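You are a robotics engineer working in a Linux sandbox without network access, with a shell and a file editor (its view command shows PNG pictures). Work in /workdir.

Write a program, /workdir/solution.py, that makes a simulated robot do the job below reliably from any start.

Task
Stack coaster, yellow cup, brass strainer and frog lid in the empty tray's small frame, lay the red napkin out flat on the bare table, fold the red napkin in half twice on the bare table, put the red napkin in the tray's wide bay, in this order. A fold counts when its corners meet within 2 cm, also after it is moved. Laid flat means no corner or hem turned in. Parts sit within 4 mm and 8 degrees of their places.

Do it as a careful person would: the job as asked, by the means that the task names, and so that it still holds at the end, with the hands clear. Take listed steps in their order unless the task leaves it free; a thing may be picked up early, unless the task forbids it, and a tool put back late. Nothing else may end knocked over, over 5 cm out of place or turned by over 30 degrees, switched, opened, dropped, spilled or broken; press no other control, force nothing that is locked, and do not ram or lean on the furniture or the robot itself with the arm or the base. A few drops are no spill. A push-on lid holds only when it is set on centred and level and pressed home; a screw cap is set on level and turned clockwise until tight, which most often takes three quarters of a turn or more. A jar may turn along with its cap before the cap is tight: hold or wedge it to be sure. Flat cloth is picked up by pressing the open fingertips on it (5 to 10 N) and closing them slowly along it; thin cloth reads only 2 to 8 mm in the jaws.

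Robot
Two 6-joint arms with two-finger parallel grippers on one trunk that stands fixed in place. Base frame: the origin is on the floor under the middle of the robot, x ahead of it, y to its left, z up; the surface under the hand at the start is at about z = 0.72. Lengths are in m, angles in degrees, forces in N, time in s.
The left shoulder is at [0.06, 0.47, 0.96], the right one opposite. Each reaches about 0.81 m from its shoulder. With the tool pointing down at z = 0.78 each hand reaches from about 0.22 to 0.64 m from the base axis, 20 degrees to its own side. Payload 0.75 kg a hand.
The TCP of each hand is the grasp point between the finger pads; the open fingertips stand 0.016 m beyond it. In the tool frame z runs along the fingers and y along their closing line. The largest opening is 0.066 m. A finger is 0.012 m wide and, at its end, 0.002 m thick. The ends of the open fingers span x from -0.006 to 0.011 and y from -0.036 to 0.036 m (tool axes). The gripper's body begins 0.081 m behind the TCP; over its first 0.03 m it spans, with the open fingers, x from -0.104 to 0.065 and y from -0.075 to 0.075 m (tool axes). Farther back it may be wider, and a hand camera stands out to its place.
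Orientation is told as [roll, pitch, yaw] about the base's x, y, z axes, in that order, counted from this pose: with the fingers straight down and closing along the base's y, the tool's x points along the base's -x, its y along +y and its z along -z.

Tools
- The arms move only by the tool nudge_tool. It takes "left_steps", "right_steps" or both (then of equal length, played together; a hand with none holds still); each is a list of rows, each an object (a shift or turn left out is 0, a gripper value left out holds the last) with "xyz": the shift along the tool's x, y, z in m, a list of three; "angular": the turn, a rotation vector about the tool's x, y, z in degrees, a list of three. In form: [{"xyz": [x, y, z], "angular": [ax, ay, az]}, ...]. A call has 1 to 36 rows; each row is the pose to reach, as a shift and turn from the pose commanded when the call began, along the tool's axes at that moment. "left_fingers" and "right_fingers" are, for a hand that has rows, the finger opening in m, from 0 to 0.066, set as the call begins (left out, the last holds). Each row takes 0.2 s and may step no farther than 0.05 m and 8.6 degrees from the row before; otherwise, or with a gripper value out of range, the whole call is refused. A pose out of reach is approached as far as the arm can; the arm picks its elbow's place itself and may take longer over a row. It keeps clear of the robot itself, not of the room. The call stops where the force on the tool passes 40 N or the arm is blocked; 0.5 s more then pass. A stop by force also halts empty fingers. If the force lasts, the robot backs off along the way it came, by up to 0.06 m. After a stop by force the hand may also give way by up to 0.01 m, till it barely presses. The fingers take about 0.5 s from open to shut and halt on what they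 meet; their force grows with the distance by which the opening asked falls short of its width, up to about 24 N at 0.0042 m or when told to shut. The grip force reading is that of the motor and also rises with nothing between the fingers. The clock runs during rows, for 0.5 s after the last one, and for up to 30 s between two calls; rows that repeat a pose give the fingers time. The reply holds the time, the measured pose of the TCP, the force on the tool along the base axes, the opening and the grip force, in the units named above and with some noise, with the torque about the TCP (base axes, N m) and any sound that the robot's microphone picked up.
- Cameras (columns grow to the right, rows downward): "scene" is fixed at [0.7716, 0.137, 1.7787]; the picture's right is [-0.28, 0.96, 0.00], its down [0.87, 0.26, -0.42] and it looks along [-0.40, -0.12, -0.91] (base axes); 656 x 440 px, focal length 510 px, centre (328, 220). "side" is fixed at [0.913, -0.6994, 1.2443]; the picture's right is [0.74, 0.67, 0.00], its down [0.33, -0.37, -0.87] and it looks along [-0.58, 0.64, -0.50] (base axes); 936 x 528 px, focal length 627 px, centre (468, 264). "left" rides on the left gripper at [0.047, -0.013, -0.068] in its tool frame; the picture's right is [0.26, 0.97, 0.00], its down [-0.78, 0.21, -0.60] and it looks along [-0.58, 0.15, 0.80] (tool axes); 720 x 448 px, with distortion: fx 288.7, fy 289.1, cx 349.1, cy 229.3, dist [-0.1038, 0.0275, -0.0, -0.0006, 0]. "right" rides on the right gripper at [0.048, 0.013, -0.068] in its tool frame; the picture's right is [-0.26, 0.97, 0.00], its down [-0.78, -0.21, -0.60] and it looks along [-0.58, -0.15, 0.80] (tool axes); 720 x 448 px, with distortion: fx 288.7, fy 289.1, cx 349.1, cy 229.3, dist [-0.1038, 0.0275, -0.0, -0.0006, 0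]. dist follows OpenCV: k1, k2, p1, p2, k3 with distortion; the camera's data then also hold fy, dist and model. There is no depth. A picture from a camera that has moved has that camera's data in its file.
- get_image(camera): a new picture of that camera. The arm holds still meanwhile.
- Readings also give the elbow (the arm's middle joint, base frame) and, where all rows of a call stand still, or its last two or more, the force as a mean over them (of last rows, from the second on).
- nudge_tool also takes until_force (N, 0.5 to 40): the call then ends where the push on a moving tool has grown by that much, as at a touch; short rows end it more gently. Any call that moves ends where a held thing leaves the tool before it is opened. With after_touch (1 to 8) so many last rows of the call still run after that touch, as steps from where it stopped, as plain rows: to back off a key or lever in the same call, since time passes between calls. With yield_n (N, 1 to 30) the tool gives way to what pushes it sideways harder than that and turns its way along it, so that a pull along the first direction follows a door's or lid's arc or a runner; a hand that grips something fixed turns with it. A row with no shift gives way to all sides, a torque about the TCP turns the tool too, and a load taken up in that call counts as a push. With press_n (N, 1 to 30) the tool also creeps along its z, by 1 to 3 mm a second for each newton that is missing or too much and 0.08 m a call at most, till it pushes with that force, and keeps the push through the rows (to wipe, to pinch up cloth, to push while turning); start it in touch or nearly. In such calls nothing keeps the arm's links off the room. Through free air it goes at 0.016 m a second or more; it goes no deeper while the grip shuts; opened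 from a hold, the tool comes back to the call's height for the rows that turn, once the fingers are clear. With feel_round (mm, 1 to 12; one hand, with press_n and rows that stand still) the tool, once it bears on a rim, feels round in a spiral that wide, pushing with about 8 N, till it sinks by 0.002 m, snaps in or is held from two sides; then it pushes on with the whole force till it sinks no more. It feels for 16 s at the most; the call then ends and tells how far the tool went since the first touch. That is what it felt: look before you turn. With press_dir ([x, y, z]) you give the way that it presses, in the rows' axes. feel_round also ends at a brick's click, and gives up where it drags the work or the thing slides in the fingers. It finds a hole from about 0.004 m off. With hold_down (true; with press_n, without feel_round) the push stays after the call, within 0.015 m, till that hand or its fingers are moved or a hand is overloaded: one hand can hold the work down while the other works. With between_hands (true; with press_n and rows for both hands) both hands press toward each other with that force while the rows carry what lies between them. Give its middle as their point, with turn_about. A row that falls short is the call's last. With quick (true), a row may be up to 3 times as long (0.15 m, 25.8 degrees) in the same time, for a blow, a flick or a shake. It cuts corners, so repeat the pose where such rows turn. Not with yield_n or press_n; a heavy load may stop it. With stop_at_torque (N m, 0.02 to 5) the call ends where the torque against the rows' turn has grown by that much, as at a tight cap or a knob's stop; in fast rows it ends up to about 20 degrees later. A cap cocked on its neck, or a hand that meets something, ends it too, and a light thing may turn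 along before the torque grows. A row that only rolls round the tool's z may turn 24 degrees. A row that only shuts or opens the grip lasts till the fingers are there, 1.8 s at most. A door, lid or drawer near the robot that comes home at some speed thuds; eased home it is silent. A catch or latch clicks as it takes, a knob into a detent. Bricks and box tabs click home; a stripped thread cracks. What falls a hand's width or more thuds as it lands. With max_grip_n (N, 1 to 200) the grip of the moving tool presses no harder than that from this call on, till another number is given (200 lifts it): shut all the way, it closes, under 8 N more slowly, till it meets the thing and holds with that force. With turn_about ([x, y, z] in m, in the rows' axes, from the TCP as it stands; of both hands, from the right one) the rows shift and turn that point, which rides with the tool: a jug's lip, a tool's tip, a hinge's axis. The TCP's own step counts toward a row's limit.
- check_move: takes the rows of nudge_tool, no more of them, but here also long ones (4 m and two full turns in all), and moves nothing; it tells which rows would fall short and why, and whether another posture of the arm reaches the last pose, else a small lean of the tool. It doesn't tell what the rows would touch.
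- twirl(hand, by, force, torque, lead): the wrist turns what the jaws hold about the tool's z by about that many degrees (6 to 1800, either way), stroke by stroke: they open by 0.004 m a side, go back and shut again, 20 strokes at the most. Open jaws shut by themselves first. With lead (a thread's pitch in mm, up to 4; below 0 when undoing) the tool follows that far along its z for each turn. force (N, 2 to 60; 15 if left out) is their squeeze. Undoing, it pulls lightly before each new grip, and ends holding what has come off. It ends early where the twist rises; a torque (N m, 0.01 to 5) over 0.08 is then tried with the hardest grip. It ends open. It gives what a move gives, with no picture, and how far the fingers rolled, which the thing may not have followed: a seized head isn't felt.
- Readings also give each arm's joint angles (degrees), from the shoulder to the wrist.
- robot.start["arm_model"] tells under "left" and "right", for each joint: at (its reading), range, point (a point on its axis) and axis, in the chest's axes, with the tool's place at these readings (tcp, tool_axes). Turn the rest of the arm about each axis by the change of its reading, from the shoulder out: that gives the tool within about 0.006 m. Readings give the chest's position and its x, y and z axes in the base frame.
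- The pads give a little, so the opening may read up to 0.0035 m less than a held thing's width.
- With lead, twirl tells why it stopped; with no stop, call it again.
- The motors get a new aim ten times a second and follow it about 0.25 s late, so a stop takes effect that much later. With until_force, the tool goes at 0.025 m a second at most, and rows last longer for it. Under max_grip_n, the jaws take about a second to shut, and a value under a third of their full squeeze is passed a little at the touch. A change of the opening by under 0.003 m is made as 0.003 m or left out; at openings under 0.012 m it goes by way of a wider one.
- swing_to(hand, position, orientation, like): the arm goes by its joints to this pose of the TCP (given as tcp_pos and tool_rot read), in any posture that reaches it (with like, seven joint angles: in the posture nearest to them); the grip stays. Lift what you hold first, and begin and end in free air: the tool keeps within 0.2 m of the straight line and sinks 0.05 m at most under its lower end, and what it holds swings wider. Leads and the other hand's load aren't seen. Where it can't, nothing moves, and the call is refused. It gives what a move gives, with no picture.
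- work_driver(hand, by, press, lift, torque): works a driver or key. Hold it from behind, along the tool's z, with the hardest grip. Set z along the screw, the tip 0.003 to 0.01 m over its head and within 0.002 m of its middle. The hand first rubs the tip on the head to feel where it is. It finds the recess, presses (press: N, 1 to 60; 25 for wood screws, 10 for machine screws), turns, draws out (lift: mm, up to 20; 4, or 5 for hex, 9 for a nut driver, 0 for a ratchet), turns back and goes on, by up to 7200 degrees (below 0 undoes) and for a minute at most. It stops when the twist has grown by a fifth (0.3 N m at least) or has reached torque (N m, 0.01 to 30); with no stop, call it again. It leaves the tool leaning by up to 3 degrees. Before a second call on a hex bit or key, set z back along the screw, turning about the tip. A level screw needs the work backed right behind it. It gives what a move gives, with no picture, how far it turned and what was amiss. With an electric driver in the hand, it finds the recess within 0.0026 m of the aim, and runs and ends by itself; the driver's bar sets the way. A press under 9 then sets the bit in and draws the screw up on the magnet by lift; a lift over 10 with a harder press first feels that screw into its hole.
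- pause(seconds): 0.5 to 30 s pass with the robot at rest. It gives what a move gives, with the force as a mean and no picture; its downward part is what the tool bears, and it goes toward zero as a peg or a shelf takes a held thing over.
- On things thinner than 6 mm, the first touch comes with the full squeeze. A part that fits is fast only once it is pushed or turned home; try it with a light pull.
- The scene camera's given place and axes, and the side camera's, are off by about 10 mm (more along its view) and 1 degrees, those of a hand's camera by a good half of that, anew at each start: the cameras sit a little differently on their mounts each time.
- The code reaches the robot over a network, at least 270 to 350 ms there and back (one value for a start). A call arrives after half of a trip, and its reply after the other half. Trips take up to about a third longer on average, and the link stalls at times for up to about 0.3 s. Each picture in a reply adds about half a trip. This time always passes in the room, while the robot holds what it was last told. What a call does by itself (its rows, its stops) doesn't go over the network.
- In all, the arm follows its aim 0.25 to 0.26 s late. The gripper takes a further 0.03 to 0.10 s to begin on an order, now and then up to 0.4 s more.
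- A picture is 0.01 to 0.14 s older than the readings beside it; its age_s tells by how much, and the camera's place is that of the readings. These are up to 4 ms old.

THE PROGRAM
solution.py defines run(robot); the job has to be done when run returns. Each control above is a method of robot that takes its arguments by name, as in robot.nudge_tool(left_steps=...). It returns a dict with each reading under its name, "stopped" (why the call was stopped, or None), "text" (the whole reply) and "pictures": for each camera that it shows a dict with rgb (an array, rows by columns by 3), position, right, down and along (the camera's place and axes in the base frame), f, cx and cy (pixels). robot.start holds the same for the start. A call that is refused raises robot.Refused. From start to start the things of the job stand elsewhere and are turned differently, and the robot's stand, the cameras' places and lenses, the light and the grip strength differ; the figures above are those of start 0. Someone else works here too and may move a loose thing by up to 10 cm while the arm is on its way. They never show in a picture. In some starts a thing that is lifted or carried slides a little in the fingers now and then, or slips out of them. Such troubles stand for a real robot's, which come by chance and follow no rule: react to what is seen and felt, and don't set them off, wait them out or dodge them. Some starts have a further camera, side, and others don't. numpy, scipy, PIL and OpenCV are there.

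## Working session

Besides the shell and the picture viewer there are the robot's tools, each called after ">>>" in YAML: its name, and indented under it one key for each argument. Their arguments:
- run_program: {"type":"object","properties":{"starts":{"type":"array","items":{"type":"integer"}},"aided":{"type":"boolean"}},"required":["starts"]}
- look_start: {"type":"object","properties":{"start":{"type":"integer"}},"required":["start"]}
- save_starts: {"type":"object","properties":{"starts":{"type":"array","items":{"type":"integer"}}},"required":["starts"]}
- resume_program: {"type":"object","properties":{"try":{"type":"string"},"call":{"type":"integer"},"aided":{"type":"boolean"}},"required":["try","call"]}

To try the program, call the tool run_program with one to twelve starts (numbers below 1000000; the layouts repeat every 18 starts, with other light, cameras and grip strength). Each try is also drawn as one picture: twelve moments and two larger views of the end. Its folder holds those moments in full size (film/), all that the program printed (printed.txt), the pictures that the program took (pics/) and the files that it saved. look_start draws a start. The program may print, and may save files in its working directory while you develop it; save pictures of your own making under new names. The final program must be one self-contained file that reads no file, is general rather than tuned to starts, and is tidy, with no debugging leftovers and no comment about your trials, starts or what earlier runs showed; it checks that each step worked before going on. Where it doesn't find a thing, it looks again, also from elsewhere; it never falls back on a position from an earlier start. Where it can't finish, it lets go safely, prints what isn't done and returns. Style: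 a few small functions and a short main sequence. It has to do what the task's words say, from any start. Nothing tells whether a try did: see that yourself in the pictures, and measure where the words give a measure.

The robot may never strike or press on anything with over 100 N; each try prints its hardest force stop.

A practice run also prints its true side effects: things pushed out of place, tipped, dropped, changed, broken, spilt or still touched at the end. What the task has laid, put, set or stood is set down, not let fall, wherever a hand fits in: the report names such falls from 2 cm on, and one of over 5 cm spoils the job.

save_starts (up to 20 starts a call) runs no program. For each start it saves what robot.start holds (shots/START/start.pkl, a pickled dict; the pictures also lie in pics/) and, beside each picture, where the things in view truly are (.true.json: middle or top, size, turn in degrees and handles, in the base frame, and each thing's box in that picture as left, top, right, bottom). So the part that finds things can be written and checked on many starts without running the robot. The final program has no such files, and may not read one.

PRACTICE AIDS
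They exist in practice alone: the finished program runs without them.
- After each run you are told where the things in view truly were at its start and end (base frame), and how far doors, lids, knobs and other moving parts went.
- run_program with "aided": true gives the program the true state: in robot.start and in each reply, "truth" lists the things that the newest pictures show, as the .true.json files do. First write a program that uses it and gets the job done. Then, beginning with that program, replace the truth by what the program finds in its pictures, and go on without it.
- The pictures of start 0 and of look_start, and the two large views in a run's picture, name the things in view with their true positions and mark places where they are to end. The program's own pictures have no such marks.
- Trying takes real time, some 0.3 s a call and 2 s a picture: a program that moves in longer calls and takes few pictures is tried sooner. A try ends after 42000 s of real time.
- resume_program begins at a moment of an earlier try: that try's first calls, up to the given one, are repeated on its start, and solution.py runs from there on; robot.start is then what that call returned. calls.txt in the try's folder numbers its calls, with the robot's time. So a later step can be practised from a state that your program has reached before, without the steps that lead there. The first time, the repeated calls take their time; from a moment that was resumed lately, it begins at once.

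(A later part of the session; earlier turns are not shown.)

View /workdir/tmp/m0.png

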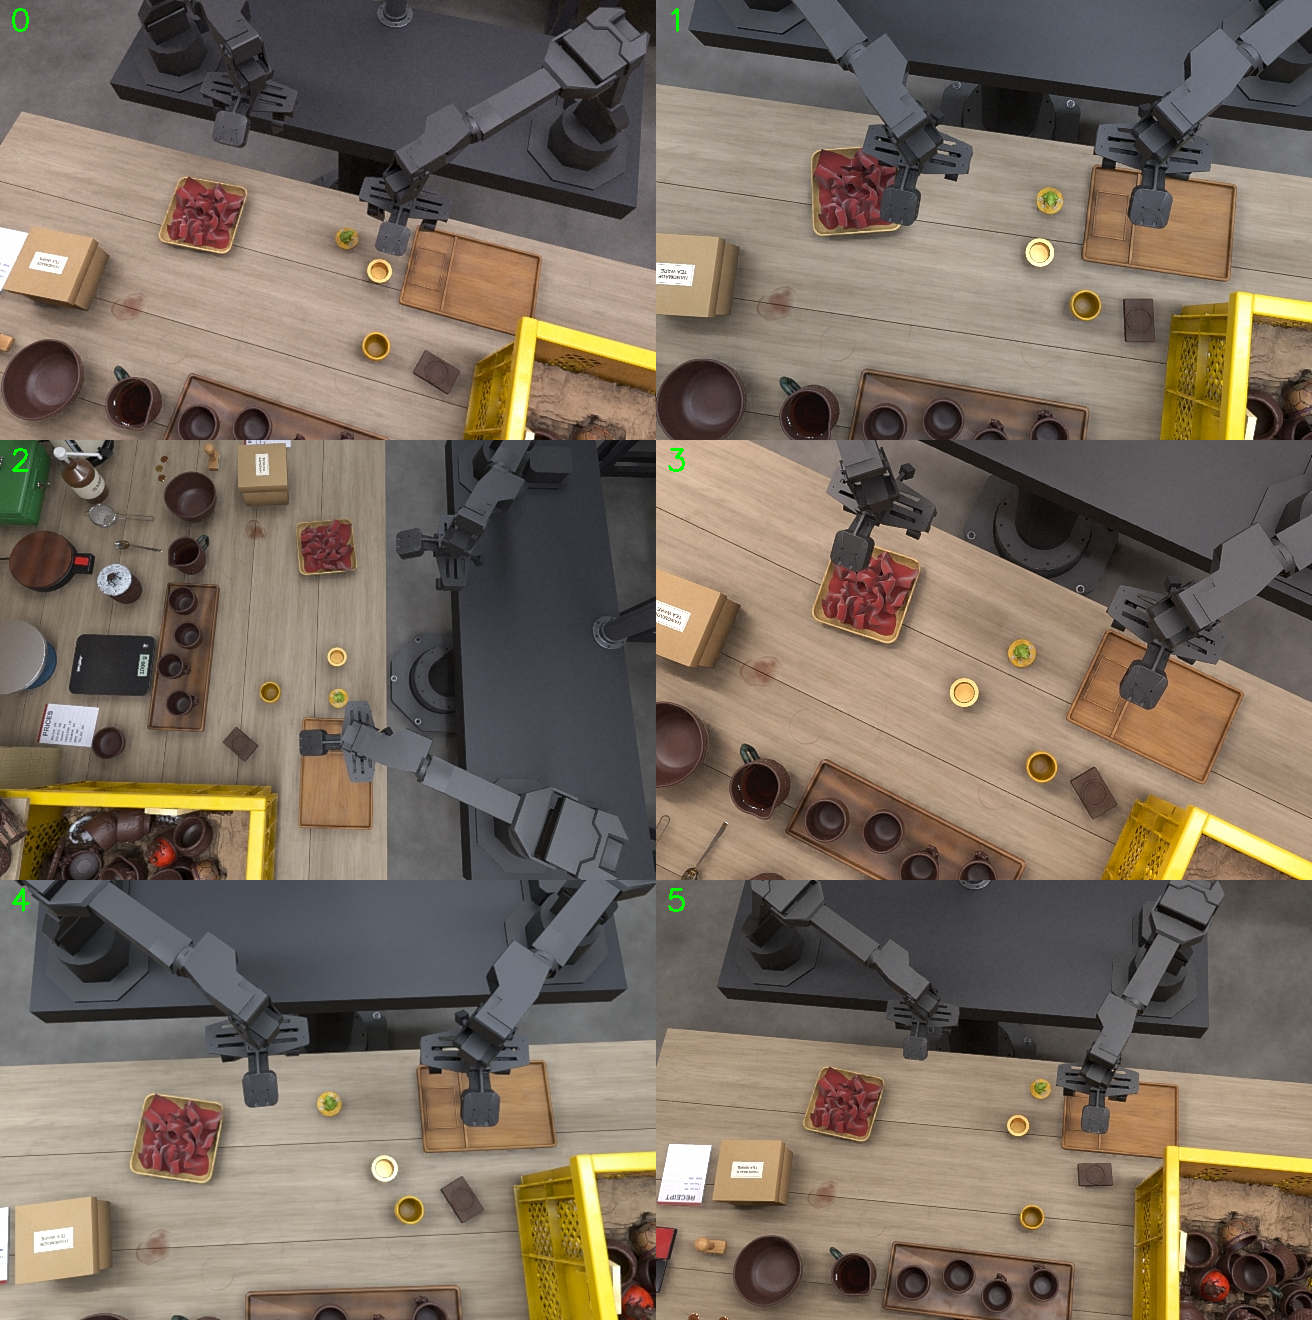

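View /workdir/tmp/m1.png

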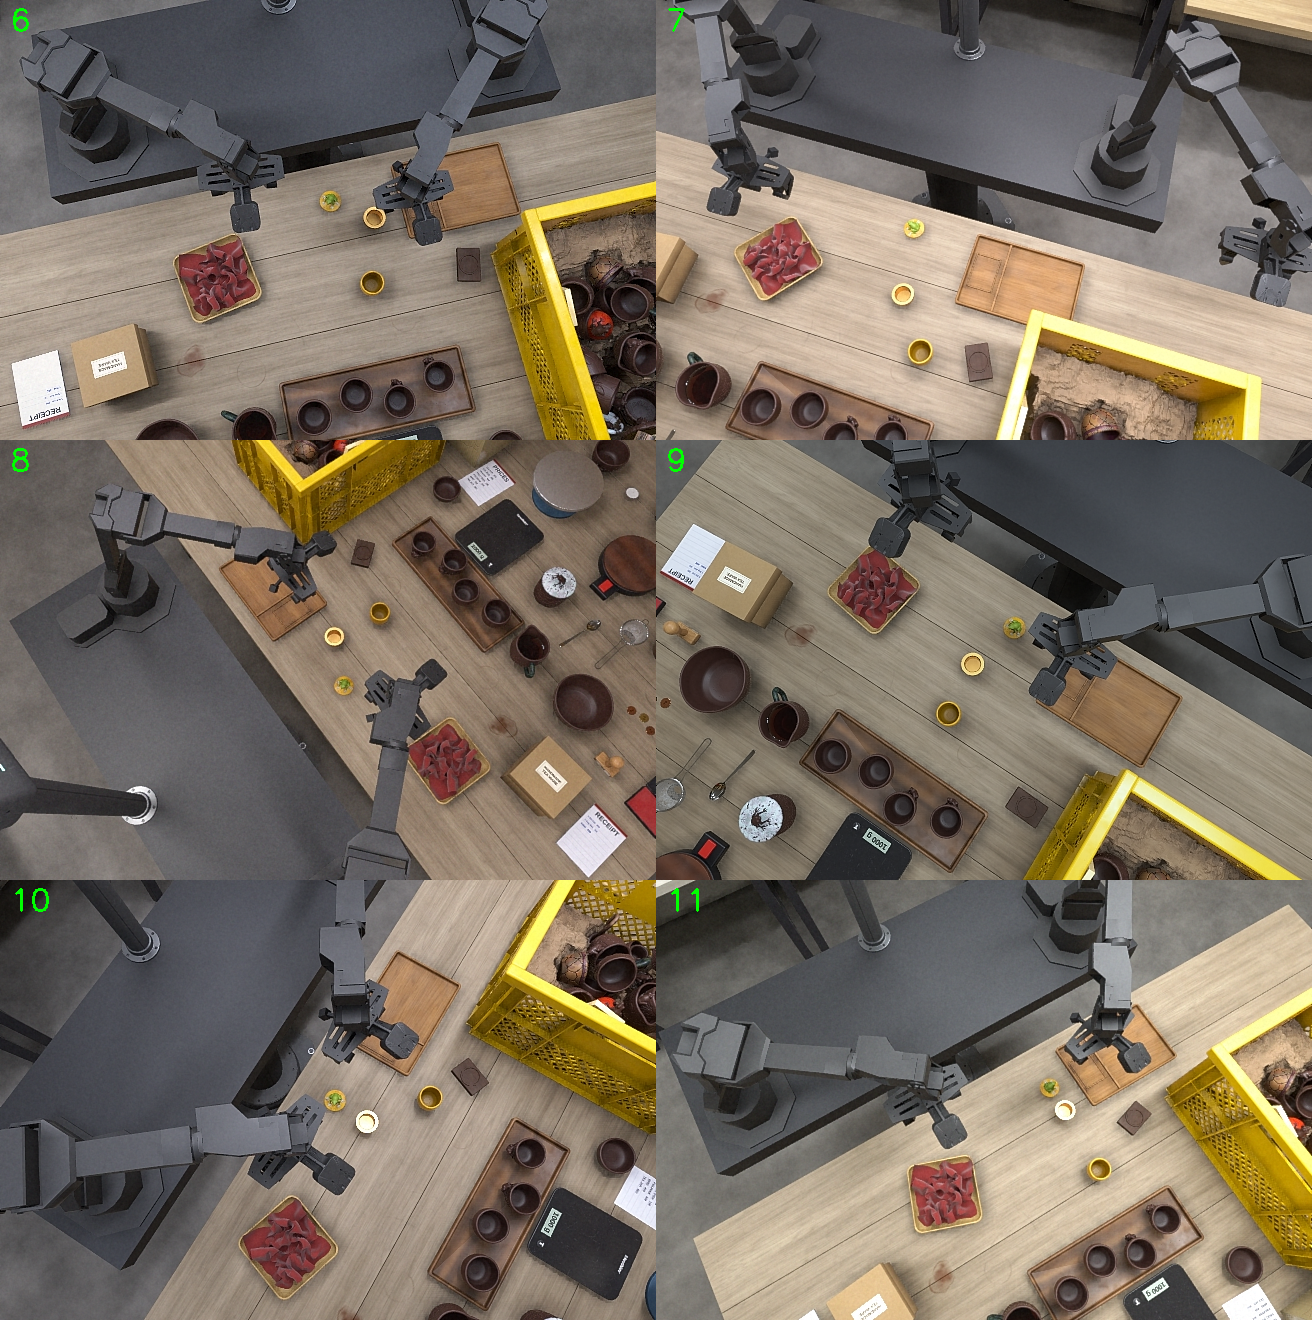

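View /workdir/tmp/m2.png

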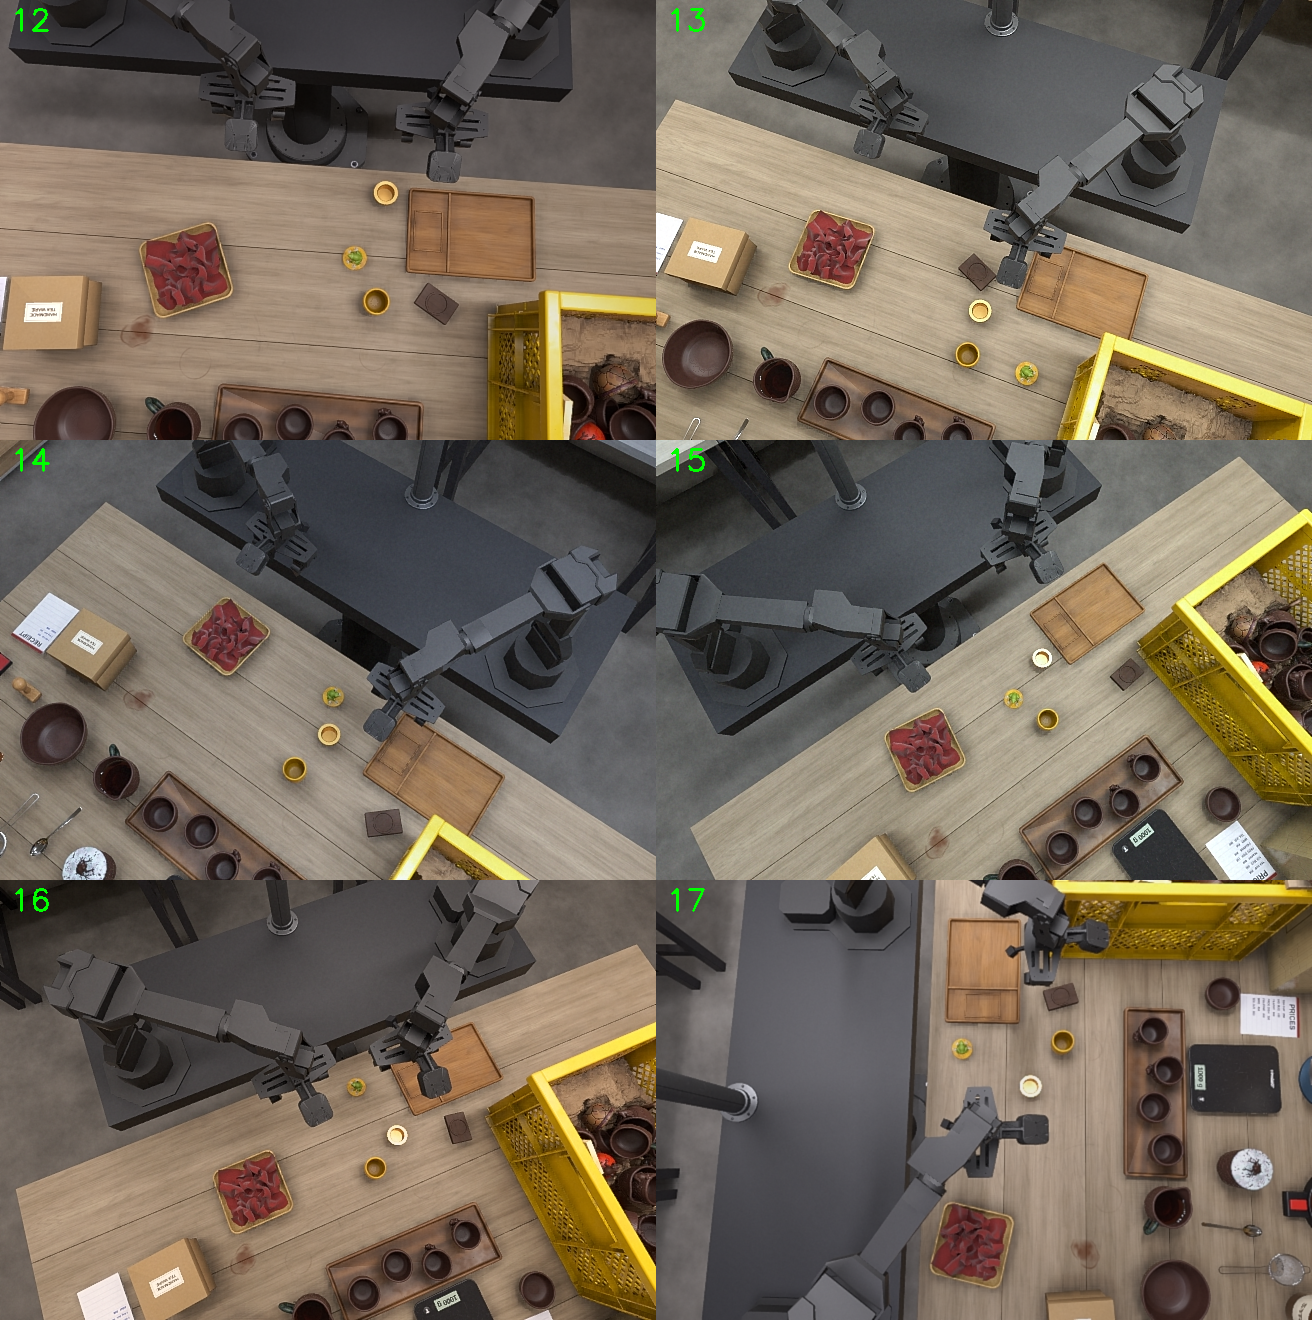

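```bash
cd /workdir; python3 -c "
import json,glob
for i in range(18):
    T={}
    for f in sorted(glob.glob(f'shots/{i}/pics/*.true.json')):
        for t in json.load(open(f))['things']: T[t['name']]=t
    print('=====',i)
    for n,t in T.items():
        t=dict(t); t.pop('box',0); t.pop('name'); t.pop('tilt',0)
        print('  ',n,json.dumps(t).replace('\"','').replace(', ',' '))
"
```

```text
===== 0
   wooden coaster {centre: [0.597 0.286 0.728] size: [0.054 0.08 0.017] yaw: 164.0 foot_top_z: [0.72 0.737]}
   yellow guest cup {centre: [0.587 0.156 0.745] size: [0.055 0.055 0.05] yaw: 103.0 foot_top_z: [0.72 0.77]}
   brass strainer {centre: [0.428 0.124 0.736] size: [0.052 0.052 0.032] yaw: 94.0 foot_top_z: [0.72 0.752]}
   frog lid {centre: [0.366 0.035 0.737] size: [0.052 0.052 0.035] yaw: -45.0 foot_top_z: [0.72 0.755]}
   red napkin {centre: [0.399 -0.296 0.738] corners: [[0.481 -0.365 0.725] [0.466 -0.215 0.73] [0.32 -0.225 0.735] [0.323 -0.365 0.748]] top_z: 0.766 own_corners: [[0.318 -0.228 0.749] [0.323 -0.365 0.748] [0.481 -0.365 0.725] [0.466 -0.215 0.73]] lies_open: 0.31}
   bare table {top: [0.493 0.04 0.72] size: [0.58 0.476] yaw: -90.0}
   tray's wide bay {top: [0.385 0.364 0.726] size: [0.178 0.176] yaw: -90.0}
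   guest tray {centre: [0.385 0.32 0.728] size: [0.28 0.19 0.016] yaw: -90.0 foot_top_z: [0.72 0.736]}
   bamboo dish {centre: [0.401 -0.297 0.731] size: [0.17 0.17 0.022] yaw: -86.0 foot_top_z: [0.72 0.742]}
   spare wooden slat {centre: [0.692 0.385 0.886] size: [0.011 0.07 0.27] yaw: -90.0 foot_top_z: [0.746 1.025]}
   white-rimmed tasting cup {centre: [0.795 0.153 0.754] size: [0.081 0.069 0.052] yaw: -160.0 foot_top_z: [0.728 0.78]}
===== 1
   wooden coaster {centre: [0.575 0.3 0.728] size: [0.054 0.08 0.017] yaw: -81.0 foot_top_z: [0.72 0.737]}
   yellow guest cup {centre: [0.564 0.192 0.745] size: [0.055 0.055 0.05] yaw: -87.0 foot_top_z: [0.72 0.77]}
   brass strainer {centre: [0.48 0.098 0.736] size: [0.052 0.052 0.032] yaw: -136.0 foot_top_z: [0.72 0.752]}
   frog lid {centre: [0.374 0.106 0.737] size: [0.052 0.052 0.035] yaw: -177.0 foot_top_z: [0.72 0.755]}
   red napkin {centre: [0.407 -0.265 0.738] corners: [[0.499 -0.321 0.725] [0.462 -0.175 0.73] [0.319 -0.206 0.735] [0.343 -0.345 0.748]] top_z: 0.766 own_corners: [[0.317 -0.209 0.749] [0.343 -0.345 0.748] [0.499 -0.321 0.725] [0.462 -0.175 0.73]] lies_open: 0.31}
   bare table {top: [0.493 0.04 0.72] size: [0.58 0.476] yaw: -90.0}
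   tray's wide bay {top: [0.385 0.364 0.726] size: [0.178 0.176] yaw: -90.0}
   bamboo dish {centre: [0.41 -0.265 0.731] size: [0.17 0.17 0.022] yaw: -77.0 foot_top_z: [0.72 0.742]}
   guest tray {centre: [0.385 0.32 0.728] size: [0.28 0.19 0.016] yaw: -90.0 foot_top_z: [0.72 0.736]}
   spare wooden slat {centre: [0.692 0.385 0.886] size: [0.011 0.07 0.27] yaw: -90.0 foot_top_z: [0.746 1.025]}
   white tea cup {centre: [0.702 0.458 0.872] size: [0.079 0.079 0.054] yaw: 145.0 foot_top_z: [0.821 0.922]}
===== 2
   wooden coaster {centre: [0.743 0.305 0.728] size: [0.054 0.08 0.017] yaw: 52.0 foot_top_z: [0.72 0.737]}
   yellow guest cup {centre: [0.667 0.168 0.745] size: [0.055 0.055 0.05] yaw: 4.0 foot_top_z: [0.72 0.77]}
   brass strainer {centre: [0.491 0.064 0.736] size: [0.052 0.052 0.032] yaw: -88.0 foot_top_z: [0.72 0.752]}
   frog lid {centre: [0.484 0.175 0.737] size: [0.052 0.052 0.035] yaw: -159.0 foot_top_z: [0.72 0.755]}
   red napkin {centre: [0.527 -0.272 0.738] corners: [[0.613 -0.337 0.725] [0.591 -0.188 0.73] [0.445 -0.205 0.735] [0.455 -0.345 0.748]] top_z: 0.766 own_corners: [[0.443 -0.208 0.749] [0.455 -0.345 0.748] [0.613 -0.337 0.725] [0.591 -0.188 0.73]] lies_open: 0.31}
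   bare table {top: [0.593 0.09 0.72] size: [0.58 0.476] yaw: -90.0}
   tray's wide bay {top: [0.485 0.414 0.726] size: [0.178 0.176] yaw: -90.0}
   guest tray {centre: [0.485 0.37 0.728] size: [0.28 0.19 0.016] yaw: -90.0 foot_top_z: [0.72 0.736]}
   spare wooden slat {centre: [0.791 0.435 0.886] size: [0.011 0.07 0.27] yaw: -90.0 foot_top_z: [0.746 1.025]}
   white tea cup {centre: [0.802 0.508 0.872] size: [0.079 0.079 0.054] yaw: 145.0 foot_top_z: [0.821 0.922]}
   purple-banded tea cup {centre: [0.765 0.585 0.876] size: [0.072 0.072 0.046] yaw: 171.0 foot_top_z: [0.828 0.924]}
   bamboo dish {centre: [0.53 -0.273 0.731] size: [0.17 0.17 0.022] yaw: -83.0 foot_top_z: [0.72 0.742]}
===== 3
   wooden coaster {centre: [0.629 0.334 0.728] size: [0.054 0.08 0.017] yaw: -34.0 foot_top_z: [0.72 0.737]}
   yellow guest cup {centre: [0.627 0.224 0.745] size: [0.055 0.055 0.05] yaw: -83.0 foot_top_z: [0.72 0.77]}
   brass strainer {centre: [0.566 0.04 0.736] size: [0.052 0.052 0.032] yaw: 46.0 foot_top_z: [0.72 0.752]}
   frog lid {centre: [0.452 0.105 0.737] size: [0.052 0.052 0.035] yaw: -124.0 foot_top_z: [0.72 0.755]}
   red napkin {centre: [0.468 -0.21 0.738] corners: [[0.555 -0.275 0.725] [0.531 -0.126 0.73] [0.385 -0.144 0.735] [0.396 -0.284 0.748]] top_z: 0.766 own_corners: [[0.384 -0.147 0.749] [0.396 -0.284 0.748] [0.555 -0.275 0.725] [0.531 -0.126 0.73]] lies_open: 0.31}
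   bare table {top: [0.543 0.09 0.72] size: [0.58 0.476] yaw: -90.0}
   tray's wide bay {top: [0.435 0.414 0.726] size: [0.178 0.176] yaw: -90.0}
   bamboo dish {centre: [0.471 -0.211 0.731] size: [0.17 0.17 0.022] yaw: -82.0 foot_top_z: [0.72 0.742]}
   guest tray {centre: [0.435 0.37 0.728] size: [0.28 0.19 0.016] yaw: -90.0 foot_top_z: [0.72 0.736]}
   spare wooden slat {centre: [0.742 0.435 0.886] size: [0.011 0.07 0.27] yaw: -90.0 foot_top_z: [0.746 1.025]}
===== 4
   wooden coaster {centre: [0.579 0.25 0.728] size: [0.054 0.08 0.017] yaw: 118.0 foot_top_z: [0.72 0.737]}
   yellow guest cup {centre: [0.596 0.135 0.745] size: [0.055 0.055 0.05] yaw: -98.0 foot_top_z: [0.72 0.77]}
   brass strainer {centre: [0.511 0.093 0.736] size: [0.052 0.052 0.032] yaw: 33.0 foot_top_z: [0.72 0.752]}
   frog lid {centre: [0.367 -0.012 0.737] size: [0.052 0.052 0.035] yaw: 26.0 foot_top_z: [0.72 0.755]}
   red napkin {centre: [0.424 -0.329 0.738] corners: [[0.511 -0.268 0.73] [0.366 -0.24 0.735] [0.333 -0.376 0.748] [0.486 -0.417 0.725]] top_z: 0.766 own_corners: [[0.364 -0.242 0.749] [0.333 -0.376 0.748] [0.486 -0.417 0.725] [0.511 -0.268 0.73]] lies_open: 0.31}
   bare table {top: [0.493 0.04 0.72] size: [0.58 0.476] yaw: -90.0}
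   tray's wide bay {top: [0.385 0.364 0.726] size: [0.178 0.176] yaw: -90.0}
   guest tray {centre: [0.385 0.32 0.728] size: [0.28 0.19 0.016] yaw: -90.0 foot_top_z: [0.72 0.736]}
   bamboo dish {centre: [0.427 -0.33 0.731] size: [0.17 0.17 0.022] yaw: -101.0 foot_top_z: [0.72 0.742]}
   spare wooden slat {centre: [0.692 0.385 0.886] size: [0.011 0.07 0.27] yaw: -90.0 foot_top_z: [0.746 1.025]}
   white tea cup {centre: [0.702 0.458 0.872] size: [0.079 0.079 0.054] yaw: 145.0 foot_top_z: [0.821 0.922]}
===== 5
   wooden coaster {centre: [0.535 0.364 0.728] size: [0.054 0.08 0.017] yaw: 7.0 foot_top_z: [0.72 0.737]}
   yellow guest cup {centre: [0.655 0.22 0.745] size: [0.055 0.055 0.05] yaw: 102.0 foot_top_z: [0.72 0.77]}
   brass strainer {centre: [0.438 0.171 0.736] size: [0.052 0.052 0.032] yaw: 28.0 foot_top_z: [0.72 0.752]}
   frog lid {centre: [0.332 0.219 0.737] size: [0.052 0.052 0.035] yaw: -62.0 foot_top_z: [0.72 0.755]}
   red napkin {centre: [0.416 -0.261 0.738] corners: [[0.498 -0.195 0.73] [0.353 -0.175 0.735] [0.328 -0.314 0.748] [0.483 -0.345 0.725]] top_z: 0.766 own_corners: [[0.35 -0.178 0.749] [0.328 -0.314 0.748] [0.483 -0.345 0.725] [0.498 -0.195 0.73]] lies_open: 0.31}
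   bare table {top: [0.493 0.14 0.72] size: [0.58 0.476] yaw: -90.0}
   tray's wide bay {top: [0.385 0.464 0.726] size: [0.178 0.176] yaw: -90.0}
   guest tray {centre: [0.385 0.42 0.728] size: [0.28 0.19 0.016] yaw: -90.0 foot_top_z: [0.72 0.736]}
   bamboo dish {centre: [0.419 -0.262 0.731] size: [0.17 0.17 0.022] yaw: -97.0 foot_top_z: [0.72 0.742]}
   spare wooden slat {centre: [0.691 0.485 0.886] size: [0.011 0.07 0.27] yaw: -90.0 foot_top_z: [0.746 1.025]}
   white tea cup {centre: [0.702 0.558 0.872] size: [0.079 0.079 0.054] yaw: 145.0 foot_top_z: [0.821 0.922]}
   purple-banded tea cup {centre: [0.665 0.635 0.876] size: [0.072 0.072 0.046] yaw: 171.0 foot_top_z: [0.828 0.924]}
   white-rimmed tasting cup {centre: [0.795 0.253 0.754] size: [0.081 0.069 0.052] yaw: -160.0 foot_top_z: [0.728 0.78]}
   two-frog rock figurine {centre: [0.781 0.523 0.823] size: [0.057 0.059 0.058] yaw: -90.0 foot_top_z: [0.793 0.854]}
===== 6
   wooden coaster {centre: [0.521 0.301 0.728] size: [0.054 0.08 0.017] yaw: -104.0 foot_top_z: [0.72 0.737]}
   yellow guest cup {centre: [0.517 0.064 0.745] size: [0.055 0.055 0.05] yaw: 151.0 foot_top_z: [0.72 0.77]}
   brass strainer {centre: [0.365 0.107 0.736] size: [0.052 0.052 0.032] yaw: -150.0 foot_top_z: [0.72 0.752]}
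   frog lid {centre: [0.296 0.016 0.737] size: [0.052 0.052 0.035] yaw: 139.0 foot_top_z: [0.72 0.755]}
   red napkin {centre: [0.418 -0.284 0.738] corners: [[0.507 -0.345 0.725] [0.477 -0.197 0.73] [0.333 -0.221 0.735] [0.35 -0.361 0.748]] top_z: 0.766 own_corners: [[0.331 -0.224 0.749] [0.35 -0.361 0.748] [0.507 -0.345 0.725] [0.477 -0.197 0.73]] lies_open: 0.31}
   bare table {top: [0.443 0.04 0.72] size: [0.58 0.476] yaw: -90.0}
   tray's wide bay {top: [0.335 0.364 0.726] size: [0.178 0.176] yaw: -90.0}
   guest tray {centre: [0.335 0.32 0.728] size: [0.28 0.19 0.016] yaw: -90.0 foot_top_z: [0.72 0.736]}
   spare wooden slat {centre: [0.641 0.385 0.886] size: [0.011 0.07 0.27] yaw: -90.0 foot_top_z: [0.746 1.025]}
   bamboo dish {centre: [0.421 -0.285 0.731] size: [0.17 0.17 0.022] yaw: -80.0 foot_top_z: [0.72 0.742]}
   white-rimmed tasting cup {centre: [0.745 0.153 0.754] size: [0.081 0.069 0.052] yaw: -160.0 foot_top_z: [0.728 0.78]}
   white tea cup {centre: [0.652 0.458 0.872] size: [0.079 0.079 0.054] yaw: 145.0 foot_top_z: [0.821 0.922]}
   purple-banded tea cup {centre: [0.615 0.535 0.876] size: [0.072 0.072 0.046] yaw: 171.0 foot_top_z: [0.828 0.924]}
   pitted tasting cup {centre: [0.777 0.058 0.756] size: [0.083 0.071 0.055] yaw: 175.0 foot_top_z: [0.728 0.783]}
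===== 7
   wooden coaster {centre: [0.594 0.277 0.728] size: [0.054 0.08 0.017] yaw: -64.0 foot_top_z: [0.72 0.737]}
   yellow guest cup {centre: [0.617 0.149 0.745] size: [0.055 0.055 0.05] yaw: 167.0 foot_top_z: [0.72 0.77]}
   brass strainer {centre: [0.501 0.061 0.736] size: [0.052 0.052 0.032] yaw: 85.0 foot_top_z: [0.72 0.752]}
   frog lid {centre: [0.324 0.02 0.737] size: [0.052 0.052 0.035] yaw: 76.0 foot_top_z: [0.72 0.755]}
   red napkin {centre: [0.499 -0.266 0.738] corners: [[0.603 -0.249 0.73] [0.485 -0.161 0.735] [0.396 -0.269 0.748] [0.516 -0.373 0.725]] top_z: 0.766 own_corners: [[0.482 -0.162 0.749] [0.396 -0.269 0.748] [0.516 -0.373 0.725] [0.603 -0.249 0.73]] lies_open: 0.31}
   bare table {top: [0.493 0.04 0.72] size: [0.58 0.476] yaw: -90.0}
   tray's wide bay {top: [0.385 0.364 0.726] size: [0.178 0.176] yaw: -90.0}
   bamboo dish {centre: [0.5 -0.269 0.731] size: [0.17 0.17 0.022] yaw: -127.0 foot_top_z: [0.72 0.742]}
   box lid {centre: [0.62 -0.53 0.806] size: [0.139 0.139 0.029] yaw: -85.0 foot_top_z: [0.792 0.821]}
   gift box {centre: [0.62 -0.53 0.768] size: [0.131 0.131 0.097] yaw: -85.0 foot_top_z: [0.72 0.817]}
   purple-banded tea cup {centre: [0.665 0.535 0.876] size: [0.072 0.072 0.046] yaw: 171.0 foot_top_z: [0.828 0.924]}
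   wood-grain tea cup {centre: [0.711 0.614 0.87] size: [0.079 0.082 0.061] yaw: 170.0 foot_top_z: [0.807 0.934]}
   tea serving jug {centre: [0.813 -0.269 0.764] size: [0.139 0.095 0.088] yaw: -130.0 foot_top_z: [0.72 0.808]}
===== 8
   wooden coaster {centre: [0.657 0.248 0.728] size: [0.054 0.08 0.017] yaw: 128.0 foot_top_z: [0.72 0.737]}
   yellow guest cup {centre: [0.572 0.064 0.745] size: [0.055 0.055 0.05] yaw: -69.0 foot_top_z: [0.72 0.77]}
   brass strainer {centre: [0.431 0.086 0.736] size: [0.052 0.052 0.032] yaw: 15.0 foot_top_z: [0.72 0.752]}
   frog lid {centre: [0.372 -0.037 0.737] size: [0.052 0.052 0.035] yaw: 28.0 foot_top_z: [0.72 0.755]}
   red napkin {centre: [0.461 -0.353 0.738] corners: [[0.537 -0.28 0.73] [0.39 -0.274 0.735] [0.378 -0.414 0.748] [0.536 -0.43 0.725]] top_z: 0.766 own_corners: [[0.388 -0.277 0.749] [0.378 -0.414 0.748] [0.536 -0.43 0.725] [0.537 -0.28 0.73]] lies_open: 0.31}
   bare table {top: [0.493 0.04 0.72] size: [0.58 0.476] yaw: -90.0}
   tray's wide bay {top: [0.385 0.364 0.726] size: [0.178 0.176] yaw: -90.0}
   guest tray {centre: [0.385 0.32 0.728] size: [0.28 0.19 0.016] yaw: -90.0 foot_top_z: [0.72 0.736]}
   bamboo dish {centre: [0.464 -0.354 0.731] size: [0.17 0.17 0.022] yaw: -92.0 foot_top_z: [0.72 0.742]}
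   spare wooden slat {centre: [0.692 0.385 0.886] size: [0.011 0.07 0.27] yaw: -90.0 foot_top_z: [0.746 1.025]}
   white tea cup {centre: [0.702 0.458 0.872] size: [0.079 0.079 0.054] yaw: 145.0 foot_top_z: [0.821 0.922]}
===== 9
   wooden coaster {centre: [0.688 0.188 0.728] size: [0.054 0.08 0.017] yaw: -2.0 foot_top_z: [0.72 0.737]}
   yellow guest cup {centre: [0.61 -0.067 0.745] size: [0.055 0.055 0.05] yaw: -25.0 foot_top_z: [0.72 0.77]}
   brass strainer {centre: [0.486 -0.085 0.736] size: [0.052 0.052 0.032] yaw: -78.0 foot_top_z: [0.72 0.752]}
   frog lid {centre: [0.357 -0.051 0.737] size: [0.052 0.052 0.035] yaw: 148.0 foot_top_z: [0.72 0.755]}
   red napkin {centre: [0.455 -0.385 0.738] corners: [[0.539 -0.322 0.73] [0.394 -0.299 0.735] [0.366 -0.436 0.748] [0.521 -0.471 0.725]] top_z: 0.766 own_corners: [[0.391 -0.301 0.749] [0.366 -0.436 0.748] [0.521 -0.471 0.725] [0.539 -0.322 0.73]] lies_open: 0.32}
   bare table {top: [0.493 -0.06 0.72] size: [0.58 0.476] yaw: -90.0}
   tray's wide bay {top: [0.385 0.264 0.726] size: [0.178 0.176] yaw: -90.0}
   guest tray {centre: [0.385 0.22 0.728] size: [0.28 0.19 0.016] yaw: -90.0 foot_top_z: [0.72 0.736]}
   spare wooden slat {centre: [0.691 0.285 0.886] size: [0.011 0.07 0.27] yaw: -90.0 foot_top_z: [0.746 1.025]}
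   bamboo dish {centre: [0.458 -0.387 0.731] size: [0.17 0.17 0.022] yaw: -98.0 foot_top_z: [0.72 0.742]}
   white tea cup {centre: [0.702 0.358 0.872] size: [0.079 0.079 0.054] yaw: 145.0 foot_top_z: [0.821 0.922]}
   white-rimmed tasting cup {centre: [0.795 0.053 0.754] size: [0.081 0.069 0.052] yaw: -160.0 foot_top_z: [0.728 0.78]}
   purple-banded tea cup {centre: [0.665 0.435 0.876] size: [0.072 0.072 0.046] yaw: 171.0 foot_top_z: [0.828 0.924]}
===== 10
   wooden coaster {centre: [0.609 0.159 0.728] size: [0.054 0.08 0.017] yaw: -112.0 foot_top_z: [0.72 0.737]}
   yellow guest cup {centre: [0.548 0.054 0.745] size: [0.055 0.055 0.05] yaw: -56.0 foot_top_z: [0.72 0.77]}
   brass strainer {centre: [0.45 -0.07 0.736] size: [0.052 0.052 0.032] yaw: -137.0 foot_top_z: [0.72 0.752]}
   frog lid {centre: [0.358 -0.062 0.737] size: [0.052 0.052 0.035] yaw: 112.0 foot_top_z: [0.72 0.755]}
   red napkin {centre: [0.438 -0.402 0.738] corners: [[0.532 -0.353 0.73] [0.392 -0.306 0.735] [0.342 -0.437 0.748] [0.489 -0.497 0.725]] top_z: 0.766 own_corners: [[0.39 -0.308 0.749] [0.342 -0.437 0.748] [0.489 -0.497 0.725] [0.532 -0.353 0.73]] lies_open: 0.31}
   bare table {top: [0.493 -0.06 0.72] size: [0.58 0.476] yaw: -90.0}
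   tray's wide bay {top: [0.385 0.264 0.726] size: [0.178 0.176] yaw: -90.0}
   guest tray {centre: [0.385 0.22 0.728] size: [0.28 0.19 0.016] yaw: -90.0 foot_top_z: [0.72 0.736]}
   bamboo dish {centre: [0.441 -0.404 0.731] size: [0.17 0.17 0.022] yaw: -108.0 foot_top_z: [0.72 0.742]}
   spare wooden slat {centre: [0.691 0.285 0.886] size: [0.011 0.07 0.27] yaw: -90.0 foot_top_z: [0.746 1.025]}
===== 11
   wooden coaster {centre: [0.56 0.356 0.728] size: [0.054 0.08 0.017] yaw: -164.0 foot_top_z: [0.72 0.737]}
   yellow guest cup {centre: [0.623 0.19 0.745] size: [0.055 0.055 0.05] yaw: 65.0 foot_top_z: [0.72 0.77]}
   brass strainer {centre: [0.452 0.204 0.736] size: [0.052 0.052 0.032] yaw: 111.0 foot_top_z: [0.72 0.752]}
   frog lid {centre: [0.376 0.208 0.737] size: [0.052 0.052 0.035] yaw: -87.0 foot_top_z: [0.72 0.755]}
   red napkin {centre: [0.473 -0.171 0.738] corners: [[0.568 -0.125 0.73] [0.43 -0.074 0.735] [0.376 -0.204 0.748] [0.52 -0.268 0.725]] top_z: 0.766 own_corners: [[0.427 -0.076 0.749] [0.376 -0.204 0.748] [0.52 -0.268 0.725] [0.568 -0.125 0.73]] lies_open: 0.31}
   bare table {top: [0.493 0.14 0.72] size: [0.58 0.476] yaw: -90.0}
   tray's wide bay {top: [0.385 0.464 0.726] size: [0.178 0.176] yaw: -90.0}
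   guest tray {centre: [0.385 0.42 0.728] size: [0.28 0.19 0.016] yaw: -90.0 foot_top_z: [0.72 0.736]}
   bamboo dish {centre: [0.475 -0.173 0.731] size: [0.17 0.17 0.022] yaw: -110.0 foot_top_z: [0.72 0.742]}
   spare wooden slat {centre: [0.692 0.485 0.886] size: [0.011 0.07 0.27] yaw: -90.0 foot_top_z: [0.746 1.025]}
   white tea cup {centre: [0.702 0.558 0.872] size: [0.079 0.079 0.054] yaw: 145.0 foot_top_z: [0.821 0.922]}
===== 12
   wooden coaster {centre: [0.642 0.348 0.728] size: [0.054 0.08 0.017] yaw: 148.0 foot_top_z: [0.72 0.737]}
   yellow guest cup {centre: [0.649 0.216 0.745] size: [0.055 0.055 0.05] yaw: 34.0 foot_top_z: [0.72 0.77]}
   brass strainer {centre: [0.412 0.226 0.736] size: [0.052 0.052 0.032] yaw: 47.0 foot_top_z: [0.72 0.752]}
   frog lid {centre: [0.557 0.168 0.737] size: [0.052 0.052 0.035] yaw: 86.0 foot_top_z: [0.72 0.755]}
   red napkin {centre: [0.606 -0.19 0.738] corners: [[0.706 -0.231 0.725] [0.646 -0.093 0.73] [0.509 -0.147 0.735] [0.556 -0.28 0.748]] top_z: 0.766 own_corners: [[0.508 -0.15 0.749] [0.556 -0.28 0.748] [0.706 -0.231 0.725] [0.646 -0.093 0.73]] lies_open: 0.32}
   bare table {top: [0.593 0.14 0.72] size: [0.58 0.476] yaw: -90.0}
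   tray's wide bay {top: [0.485 0.464 0.726] size: [0.178 0.176] yaw: -90.0}
   guest tray {centre: [0.485 0.42 0.728] size: [0.28 0.19 0.016] yaw: -90.0 foot_top_z: [0.72 0.736]}
   bamboo dish {centre: [0.609 -0.19 0.731] size: [0.17 0.17 0.022] yaw: -68.0 foot_top_z: [0.72 0.742]}
===== 13
   wooden coaster {centre: [0.427 0.164 0.728] size: [0.054 0.08 0.017] yaw: 154.0 foot_top_z: [0.72 0.737]}
   yellow guest cup {centre: [0.625 0.213 0.745] size: [0.055 0.055 0.05] yaw: 80.0 foot_top_z: [0.72 0.77]}
   brass strainer {centre: [0.518 0.205 0.736] size: [0.052 0.052 0.032] yaw: 169.0 foot_top_z: [0.72 0.752]}
   frog lid {centre: [0.614 0.353 0.737] size: [0.052 0.052 0.035] yaw: -107.0 foot_top_z: [0.72 0.755]}
   red napkin {centre: [0.493 -0.187 0.738] corners: [[0.574 -0.259 0.725] [0.563 -0.109 0.73] [0.416 -0.115 0.735] [0.416 -0.255 0.748]] top_z: 0.766 own_corners: [[0.414 -0.117 0.749] [0.416 -0.255 0.748] [0.574 -0.259 0.725] [0.563 -0.109 0.73]] lies_open: 0.31}
   bare table {top: [0.493 0.14 0.72] size: [0.58 0.476] yaw: -90.0}
   tray's wide bay {top: [0.385 0.464 0.726] size: [0.178 0.176] yaw: -90.0}
   guest tray {centre: [0.385 0.42 0.728] size: [0.28 0.19 0.016] yaw: -90.0 foot_top_z: [0.72 0.736]}
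   spare wooden slat {centre: [0.692 0.485 0.886] size: [0.011 0.07 0.27] yaw: -90.0 foot_top_z: [0.746 1.025]}
   bamboo dish {centre: [0.496 -0.188 0.731] size: [0.17 0.17 0.022] yaw: -87.0 foot_top_z: [0.72 0.742]}
   white tea cup {centre: [0.702 0.558 0.872] size: [0.079 0.079 0.054] yaw: 145.0 foot_top_z: [0.821 0.922]}
===== 14
   wooden coaster {centre: [0.545 0.385 0.728] size: [0.054 0.08 0.017] yaw: -138.0 foot_top_z: [0.72 0.737]}
   yellow guest cup {centre: [0.568 0.152 0.745] size: [0.055 0.055 0.05] yaw: 175.0 foot_top_z: [0.72 0.77]}
   brass strainer {centre: [0.452 0.167 0.736] size: [0.052 0.052 0.032] yaw: -127.0 foot_top_z: [0.72 0.752]}
   frog lid {centre: [0.362 0.115 0.737] size: [0.052 0.052 0.035] yaw: -78.0 foot_top_z: [0.72 0.755]}
   red napkin {centre: [0.384 -0.202 0.738] corners: [[0.464 -0.133 0.73] [0.317 -0.12 0.735] [0.299 -0.259 0.748] [0.456 -0.283 0.725]] top_z: 0.766 own_corners: [[0.315 -0.122 0.749] [0.299 -0.259 0.748] [0.456 -0.283 0.725] [0.464 -0.133 0.73]] lies_open: 0.31}
   bare table {top: [0.493 0.14 0.72] size: [0.58 0.476] yaw: -90.0}
   tray's wide bay {top: [0.385 0.464 0.726] size: [0.178 0.176] yaw: -90.0}
   guest tray {centre: [0.385 0.42 0.728] size: [0.28 0.19 0.016] yaw: -90.0 foot_top_z: [0.72 0.736]}
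   bamboo dish {centre: [0.387 -0.203 0.731] size: [0.17 0.17 0.022] yaw: -94.0 foot_top_z: [0.72 0.742]}
   spare wooden slat {centre: [0.692 0.485 0.886] size: [0.011 0.07 0.27] yaw: -90.0 foot_top_z: [0.746 1.025]}
   white tea cup {centre: [0.702 0.558 0.872] size: [0.079 0.079 0.054] yaw: 145.0 foot_top_z: [0.821 0.922]}
===== 15
   wooden coaster {centre: [0.642 0.342 0.728] size: [0.054 0.08 0.017] yaw: 5.0 foot_top_z: [0.72 0.737]}
   yellow guest cup {centre: [0.613 0.081 0.745] size: [0.055 0.055 0.05] yaw: -7.0 foot_top_z: [0.72 0.77]}
   brass strainer {centre: [0.472 0.174 0.736] size: [0.052 0.052 0.032] yaw: 147.0 foot_top_z: [0.72 0.752]}
   frog lid {centre: [0.515 0.046 0.737] size: [0.052 0.052 0.035] yaw: 133.0 foot_top_z: [0.72 0.755]}
   red napkin {centre: [0.484 -0.222 0.738] corners: [[0.568 -0.159 0.73] [0.423 -0.135 0.735] [0.394 -0.273 0.748] [0.549 -0.308 0.725]] top_z: 0.766 own_corners: [[0.42 -0.137 0.749] [0.394 -0.273 0.748] [0.549 -0.308 0.725] [0.568 -0.159 0.73]] lies_open: 0.31}
   bare table {top: [0.543 0.09 0.72] size: [0.58 0.476] yaw: -90.0}
   tray's wide bay {top: [0.435 0.414 0.726] size: [0.178 0.176] yaw: -90.0}
   bamboo dish {centre: [0.486 -0.223 0.731] size: [0.17 0.17 0.022] yaw: -99.0 foot_top_z: [0.72 0.742]}
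   guest tray {centre: [0.435 0.37 0.728] size: [0.28 0.19 0.016] yaw: -90.0 foot_top_z: [0.72 0.736]}
===== 16
   wooden coaster {centre: [0.504 0.226 0.728] size: [0.054 0.08 0.017] yaw: 80.0 foot_top_z: [0.72 0.737]}
   yellow guest cup {centre: [0.518 -0.031 0.745] size: [0.055 0.055 0.05] yaw: -127.0 foot_top_z: [0.72 0.77]}
   brass strainer {centre: [0.461 0.059 0.736] size: [0.052 0.052 0.032] yaw: -8.0 foot_top_z: [0.72 0.752]}
   frog lid {centre: [0.292 0.017 0.737] size: [0.052 0.052 0.035] yaw: 68.0 foot_top_z: [0.72 0.755]}
   red napkin {centre: [0.444 -0.344 0.738] corners: [[0.522 -0.419 0.725] [0.518 -0.268 0.73] [0.371 -0.268 0.735] [0.364 -0.408 0.748]] top_z: 0.766 own_corners: [[0.369 -0.27 0.749] [0.364 -0.408 0.748] [0.522 -0.419 0.725] [0.518 -0.268 0.73]] lies_open: 0.31}
   bare table {top: [0.443 -0.01 0.72] size: [0.58 0.476] yaw: -90.0}
   tray's wide bay {top: [0.335 0.314 0.726] size: [0.178 0.176] yaw: -90.0}
   guest tray {centre: [0.335 0.27 0.728] size: [0.28 0.19 0.016] yaw: -90.0 foot_top_z: [0.72 0.736]}
   bamboo dish {centre: [0.447 -0.345 0.731] size: [0.17 0.17 0.022] yaw: -90.0 foot_top_z: [0.72 0.742]}
   spare wooden slat {centre: [0.641 0.335 0.886] size: [0.011 0.07 0.27] yaw: -90.0 foot_top_z: [0.746 1.025]}
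===== 17
   wooden coaster {centre: [0.534 0.303 0.728] size: [0.054 0.08 0.017] yaw: 107.0 foot_top_z: [0.72 0.737]}
   yellow guest cup {centre: [0.534 0.176 0.745] size: [0.055 0.055 0.05] yaw: 163.0 foot_top_z: [0.72 0.77]}
   brass strainer {centre: [0.458 0.067 0.736] size: [0.052 0.052 0.032] yaw: 55.0 foot_top_z: [0.72 0.752]}
   frog lid {centre: [0.287 0.162 0.737] size: [0.052 0.052 0.035] yaw: -83.0 foot_top_z: [0.72 0.755]}
   red napkin {centre: [0.323 -0.311 0.738] corners: [[0.41 -0.252 0.73] [0.267 -0.221 0.735] [0.231 -0.357 0.748] [0.383 -0.4 0.725]] top_z: 0.766 own_corners: [[0.264 -0.223 0.749] [0.231 -0.357 0.748] [0.383 -0.4 0.725] [0.41 -0.252 0.73]] lies_open: 0.31}
   bare table {top: [0.443 0.09 0.72] size: [0.58 0.476] yaw: -90.0}
   tray's wide bay {top: [0.335 0.414 0.726] size: [0.178 0.176] yaw: -90.0}
   spare wooden slat {centre: [0.642 0.435 0.886] size: [0.011 0.07 0.27] yaw: -90.0 foot_top_z: [0.746 1.025]}
   guest tray {centre: [0.335 0.37 0.728] size: [0.28 0.19 0.016] yaw: -90.0 foot_top_z: [0.72 0.736]}
   white tea cup {centre: [0.652 0.508 0.872] size: [0.079 0.079 0.054] yaw: 145.0 foot_top_z: [0.821 0.922]}
   bamboo dish {centre: [0.325 -0.312 0.731] size: [0.17 0.17 0.022] yaw: -102.0 foot_top_z: [0.72 0.742]}
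   purple-banded tea cup {centre: [0.615 0.585 0.876] size: [0.072 0.072 0.046] yaw: 171.0 foot_top_z: [0.828 0.924]}
   white-rimmed tasting cup {centre: [0.745 0.203 0.754] size: [0.081 0.069 0.052] yaw: -160.0 foot_top_z: [0.728 0.78]}
   two-frog rock figurine {centre: [0.731 0.473 0.823] size: [0.057 0.059 0.058] yaw: -90.0 foot_top_z: [0.793 0.854]}
   wide white-rimmed tea cup {centre: [0.71 0.532 0.838] size: [0.071 0.071 0.044] yaw: -176.0 foot_top_z: [0.789 0.887]}
   moss-green koi tea cup {centre: [0.792 0.486 0.852] size: [0.078 0.078 0.063] yaw: 135.0 foot_top_z: [0.796 0.907]}
```

```bash
cd /workdir; cat > tmp/crops.py <<'E'
import json,glob,cv2,numpy as np,sys
def crops(name,cams,n=12,S=260,pad=8):
    out=[]
    for i in range(18):
        for c in cams:
            T={t['name']:t for t in json.load(open(f'shots/{i}/pics/000_{c}.true.json'))['things']}
            if name in T:
                b=T[name]['box']; im=cv2.imread(f'shots/{i}/pics/000_{c}.png')
                if b[0]<2 or b[1]<2 or b[2]>im.shape[1]-2 or b[3]>im.shape[0]-2: continue
                cx,cy=(b[0]+b[2])/2,(b[1]+b[3])/2; r=max(b[2]-b[0],b[3]-b[1])/2+pad
                M=np.array([[S/2/r,0,S/2-cx*S/2/r],[0,S/2/r,S/2-cy*S/2/r]])
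                out.append((r,cv2.warpAffine(im,M,(S,S),flags=cv2.INTER_CUBIC)))
    out.sort(key=lambda a:-a[0])
    return [o[1] for o in out[:n]]
rows=[]
for n in ['wooden coaster','yellow guest cup','brass strainer','frog lid']:
    rows.append(np.hstack(crops(n,['side'],3)+crops(n,['left','right'],3)))
cv2.imwrite('tmp/c.png',np.vstack(rows))
rows=[np.hstack(crops('bamboo dish',['side'],3,520)),np.hstack(crops('bamboo dish',['right'],3,520))]
cv2.imwrite('tmp/c2.png',np.vstack(rows))
E
python3 tmp/crops.py
```

```text
Traceback (most recent call last):
  File "/workdir/tmp/crops.py", line 17, in <module>
    rows.append(np.hstack(crops(n,['side'],3)+crops(n,['left','right'],3)))
                                              ~~~~~^^^^^^^^^^^^^^^^^^^^^^
  File "/workdir/tmp/crops.py", line 8, in crops
    b=T[name]['box']; im=cv2.imread(f'shots/{i}/pics/000_{c}.png')
      ~~~~~~~^^^^^^^
KeyError: 'box'
```

View /workdir/tmp/c.png

```text
The path /workdir/tmp/c.png does not exist. Please provide a valid path.
```

View /workdir/tmp/c2.png

```text
The path /workdir/tmp/c2.png does not exist. Please provide a valid path.
```

```bash
cd /workdir; sed -i "s/if name in T:/if name in T and 'box' in T[name]:/" tmp/crops.py; python3 tmp/crops.py
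```

```text
(no output)
```

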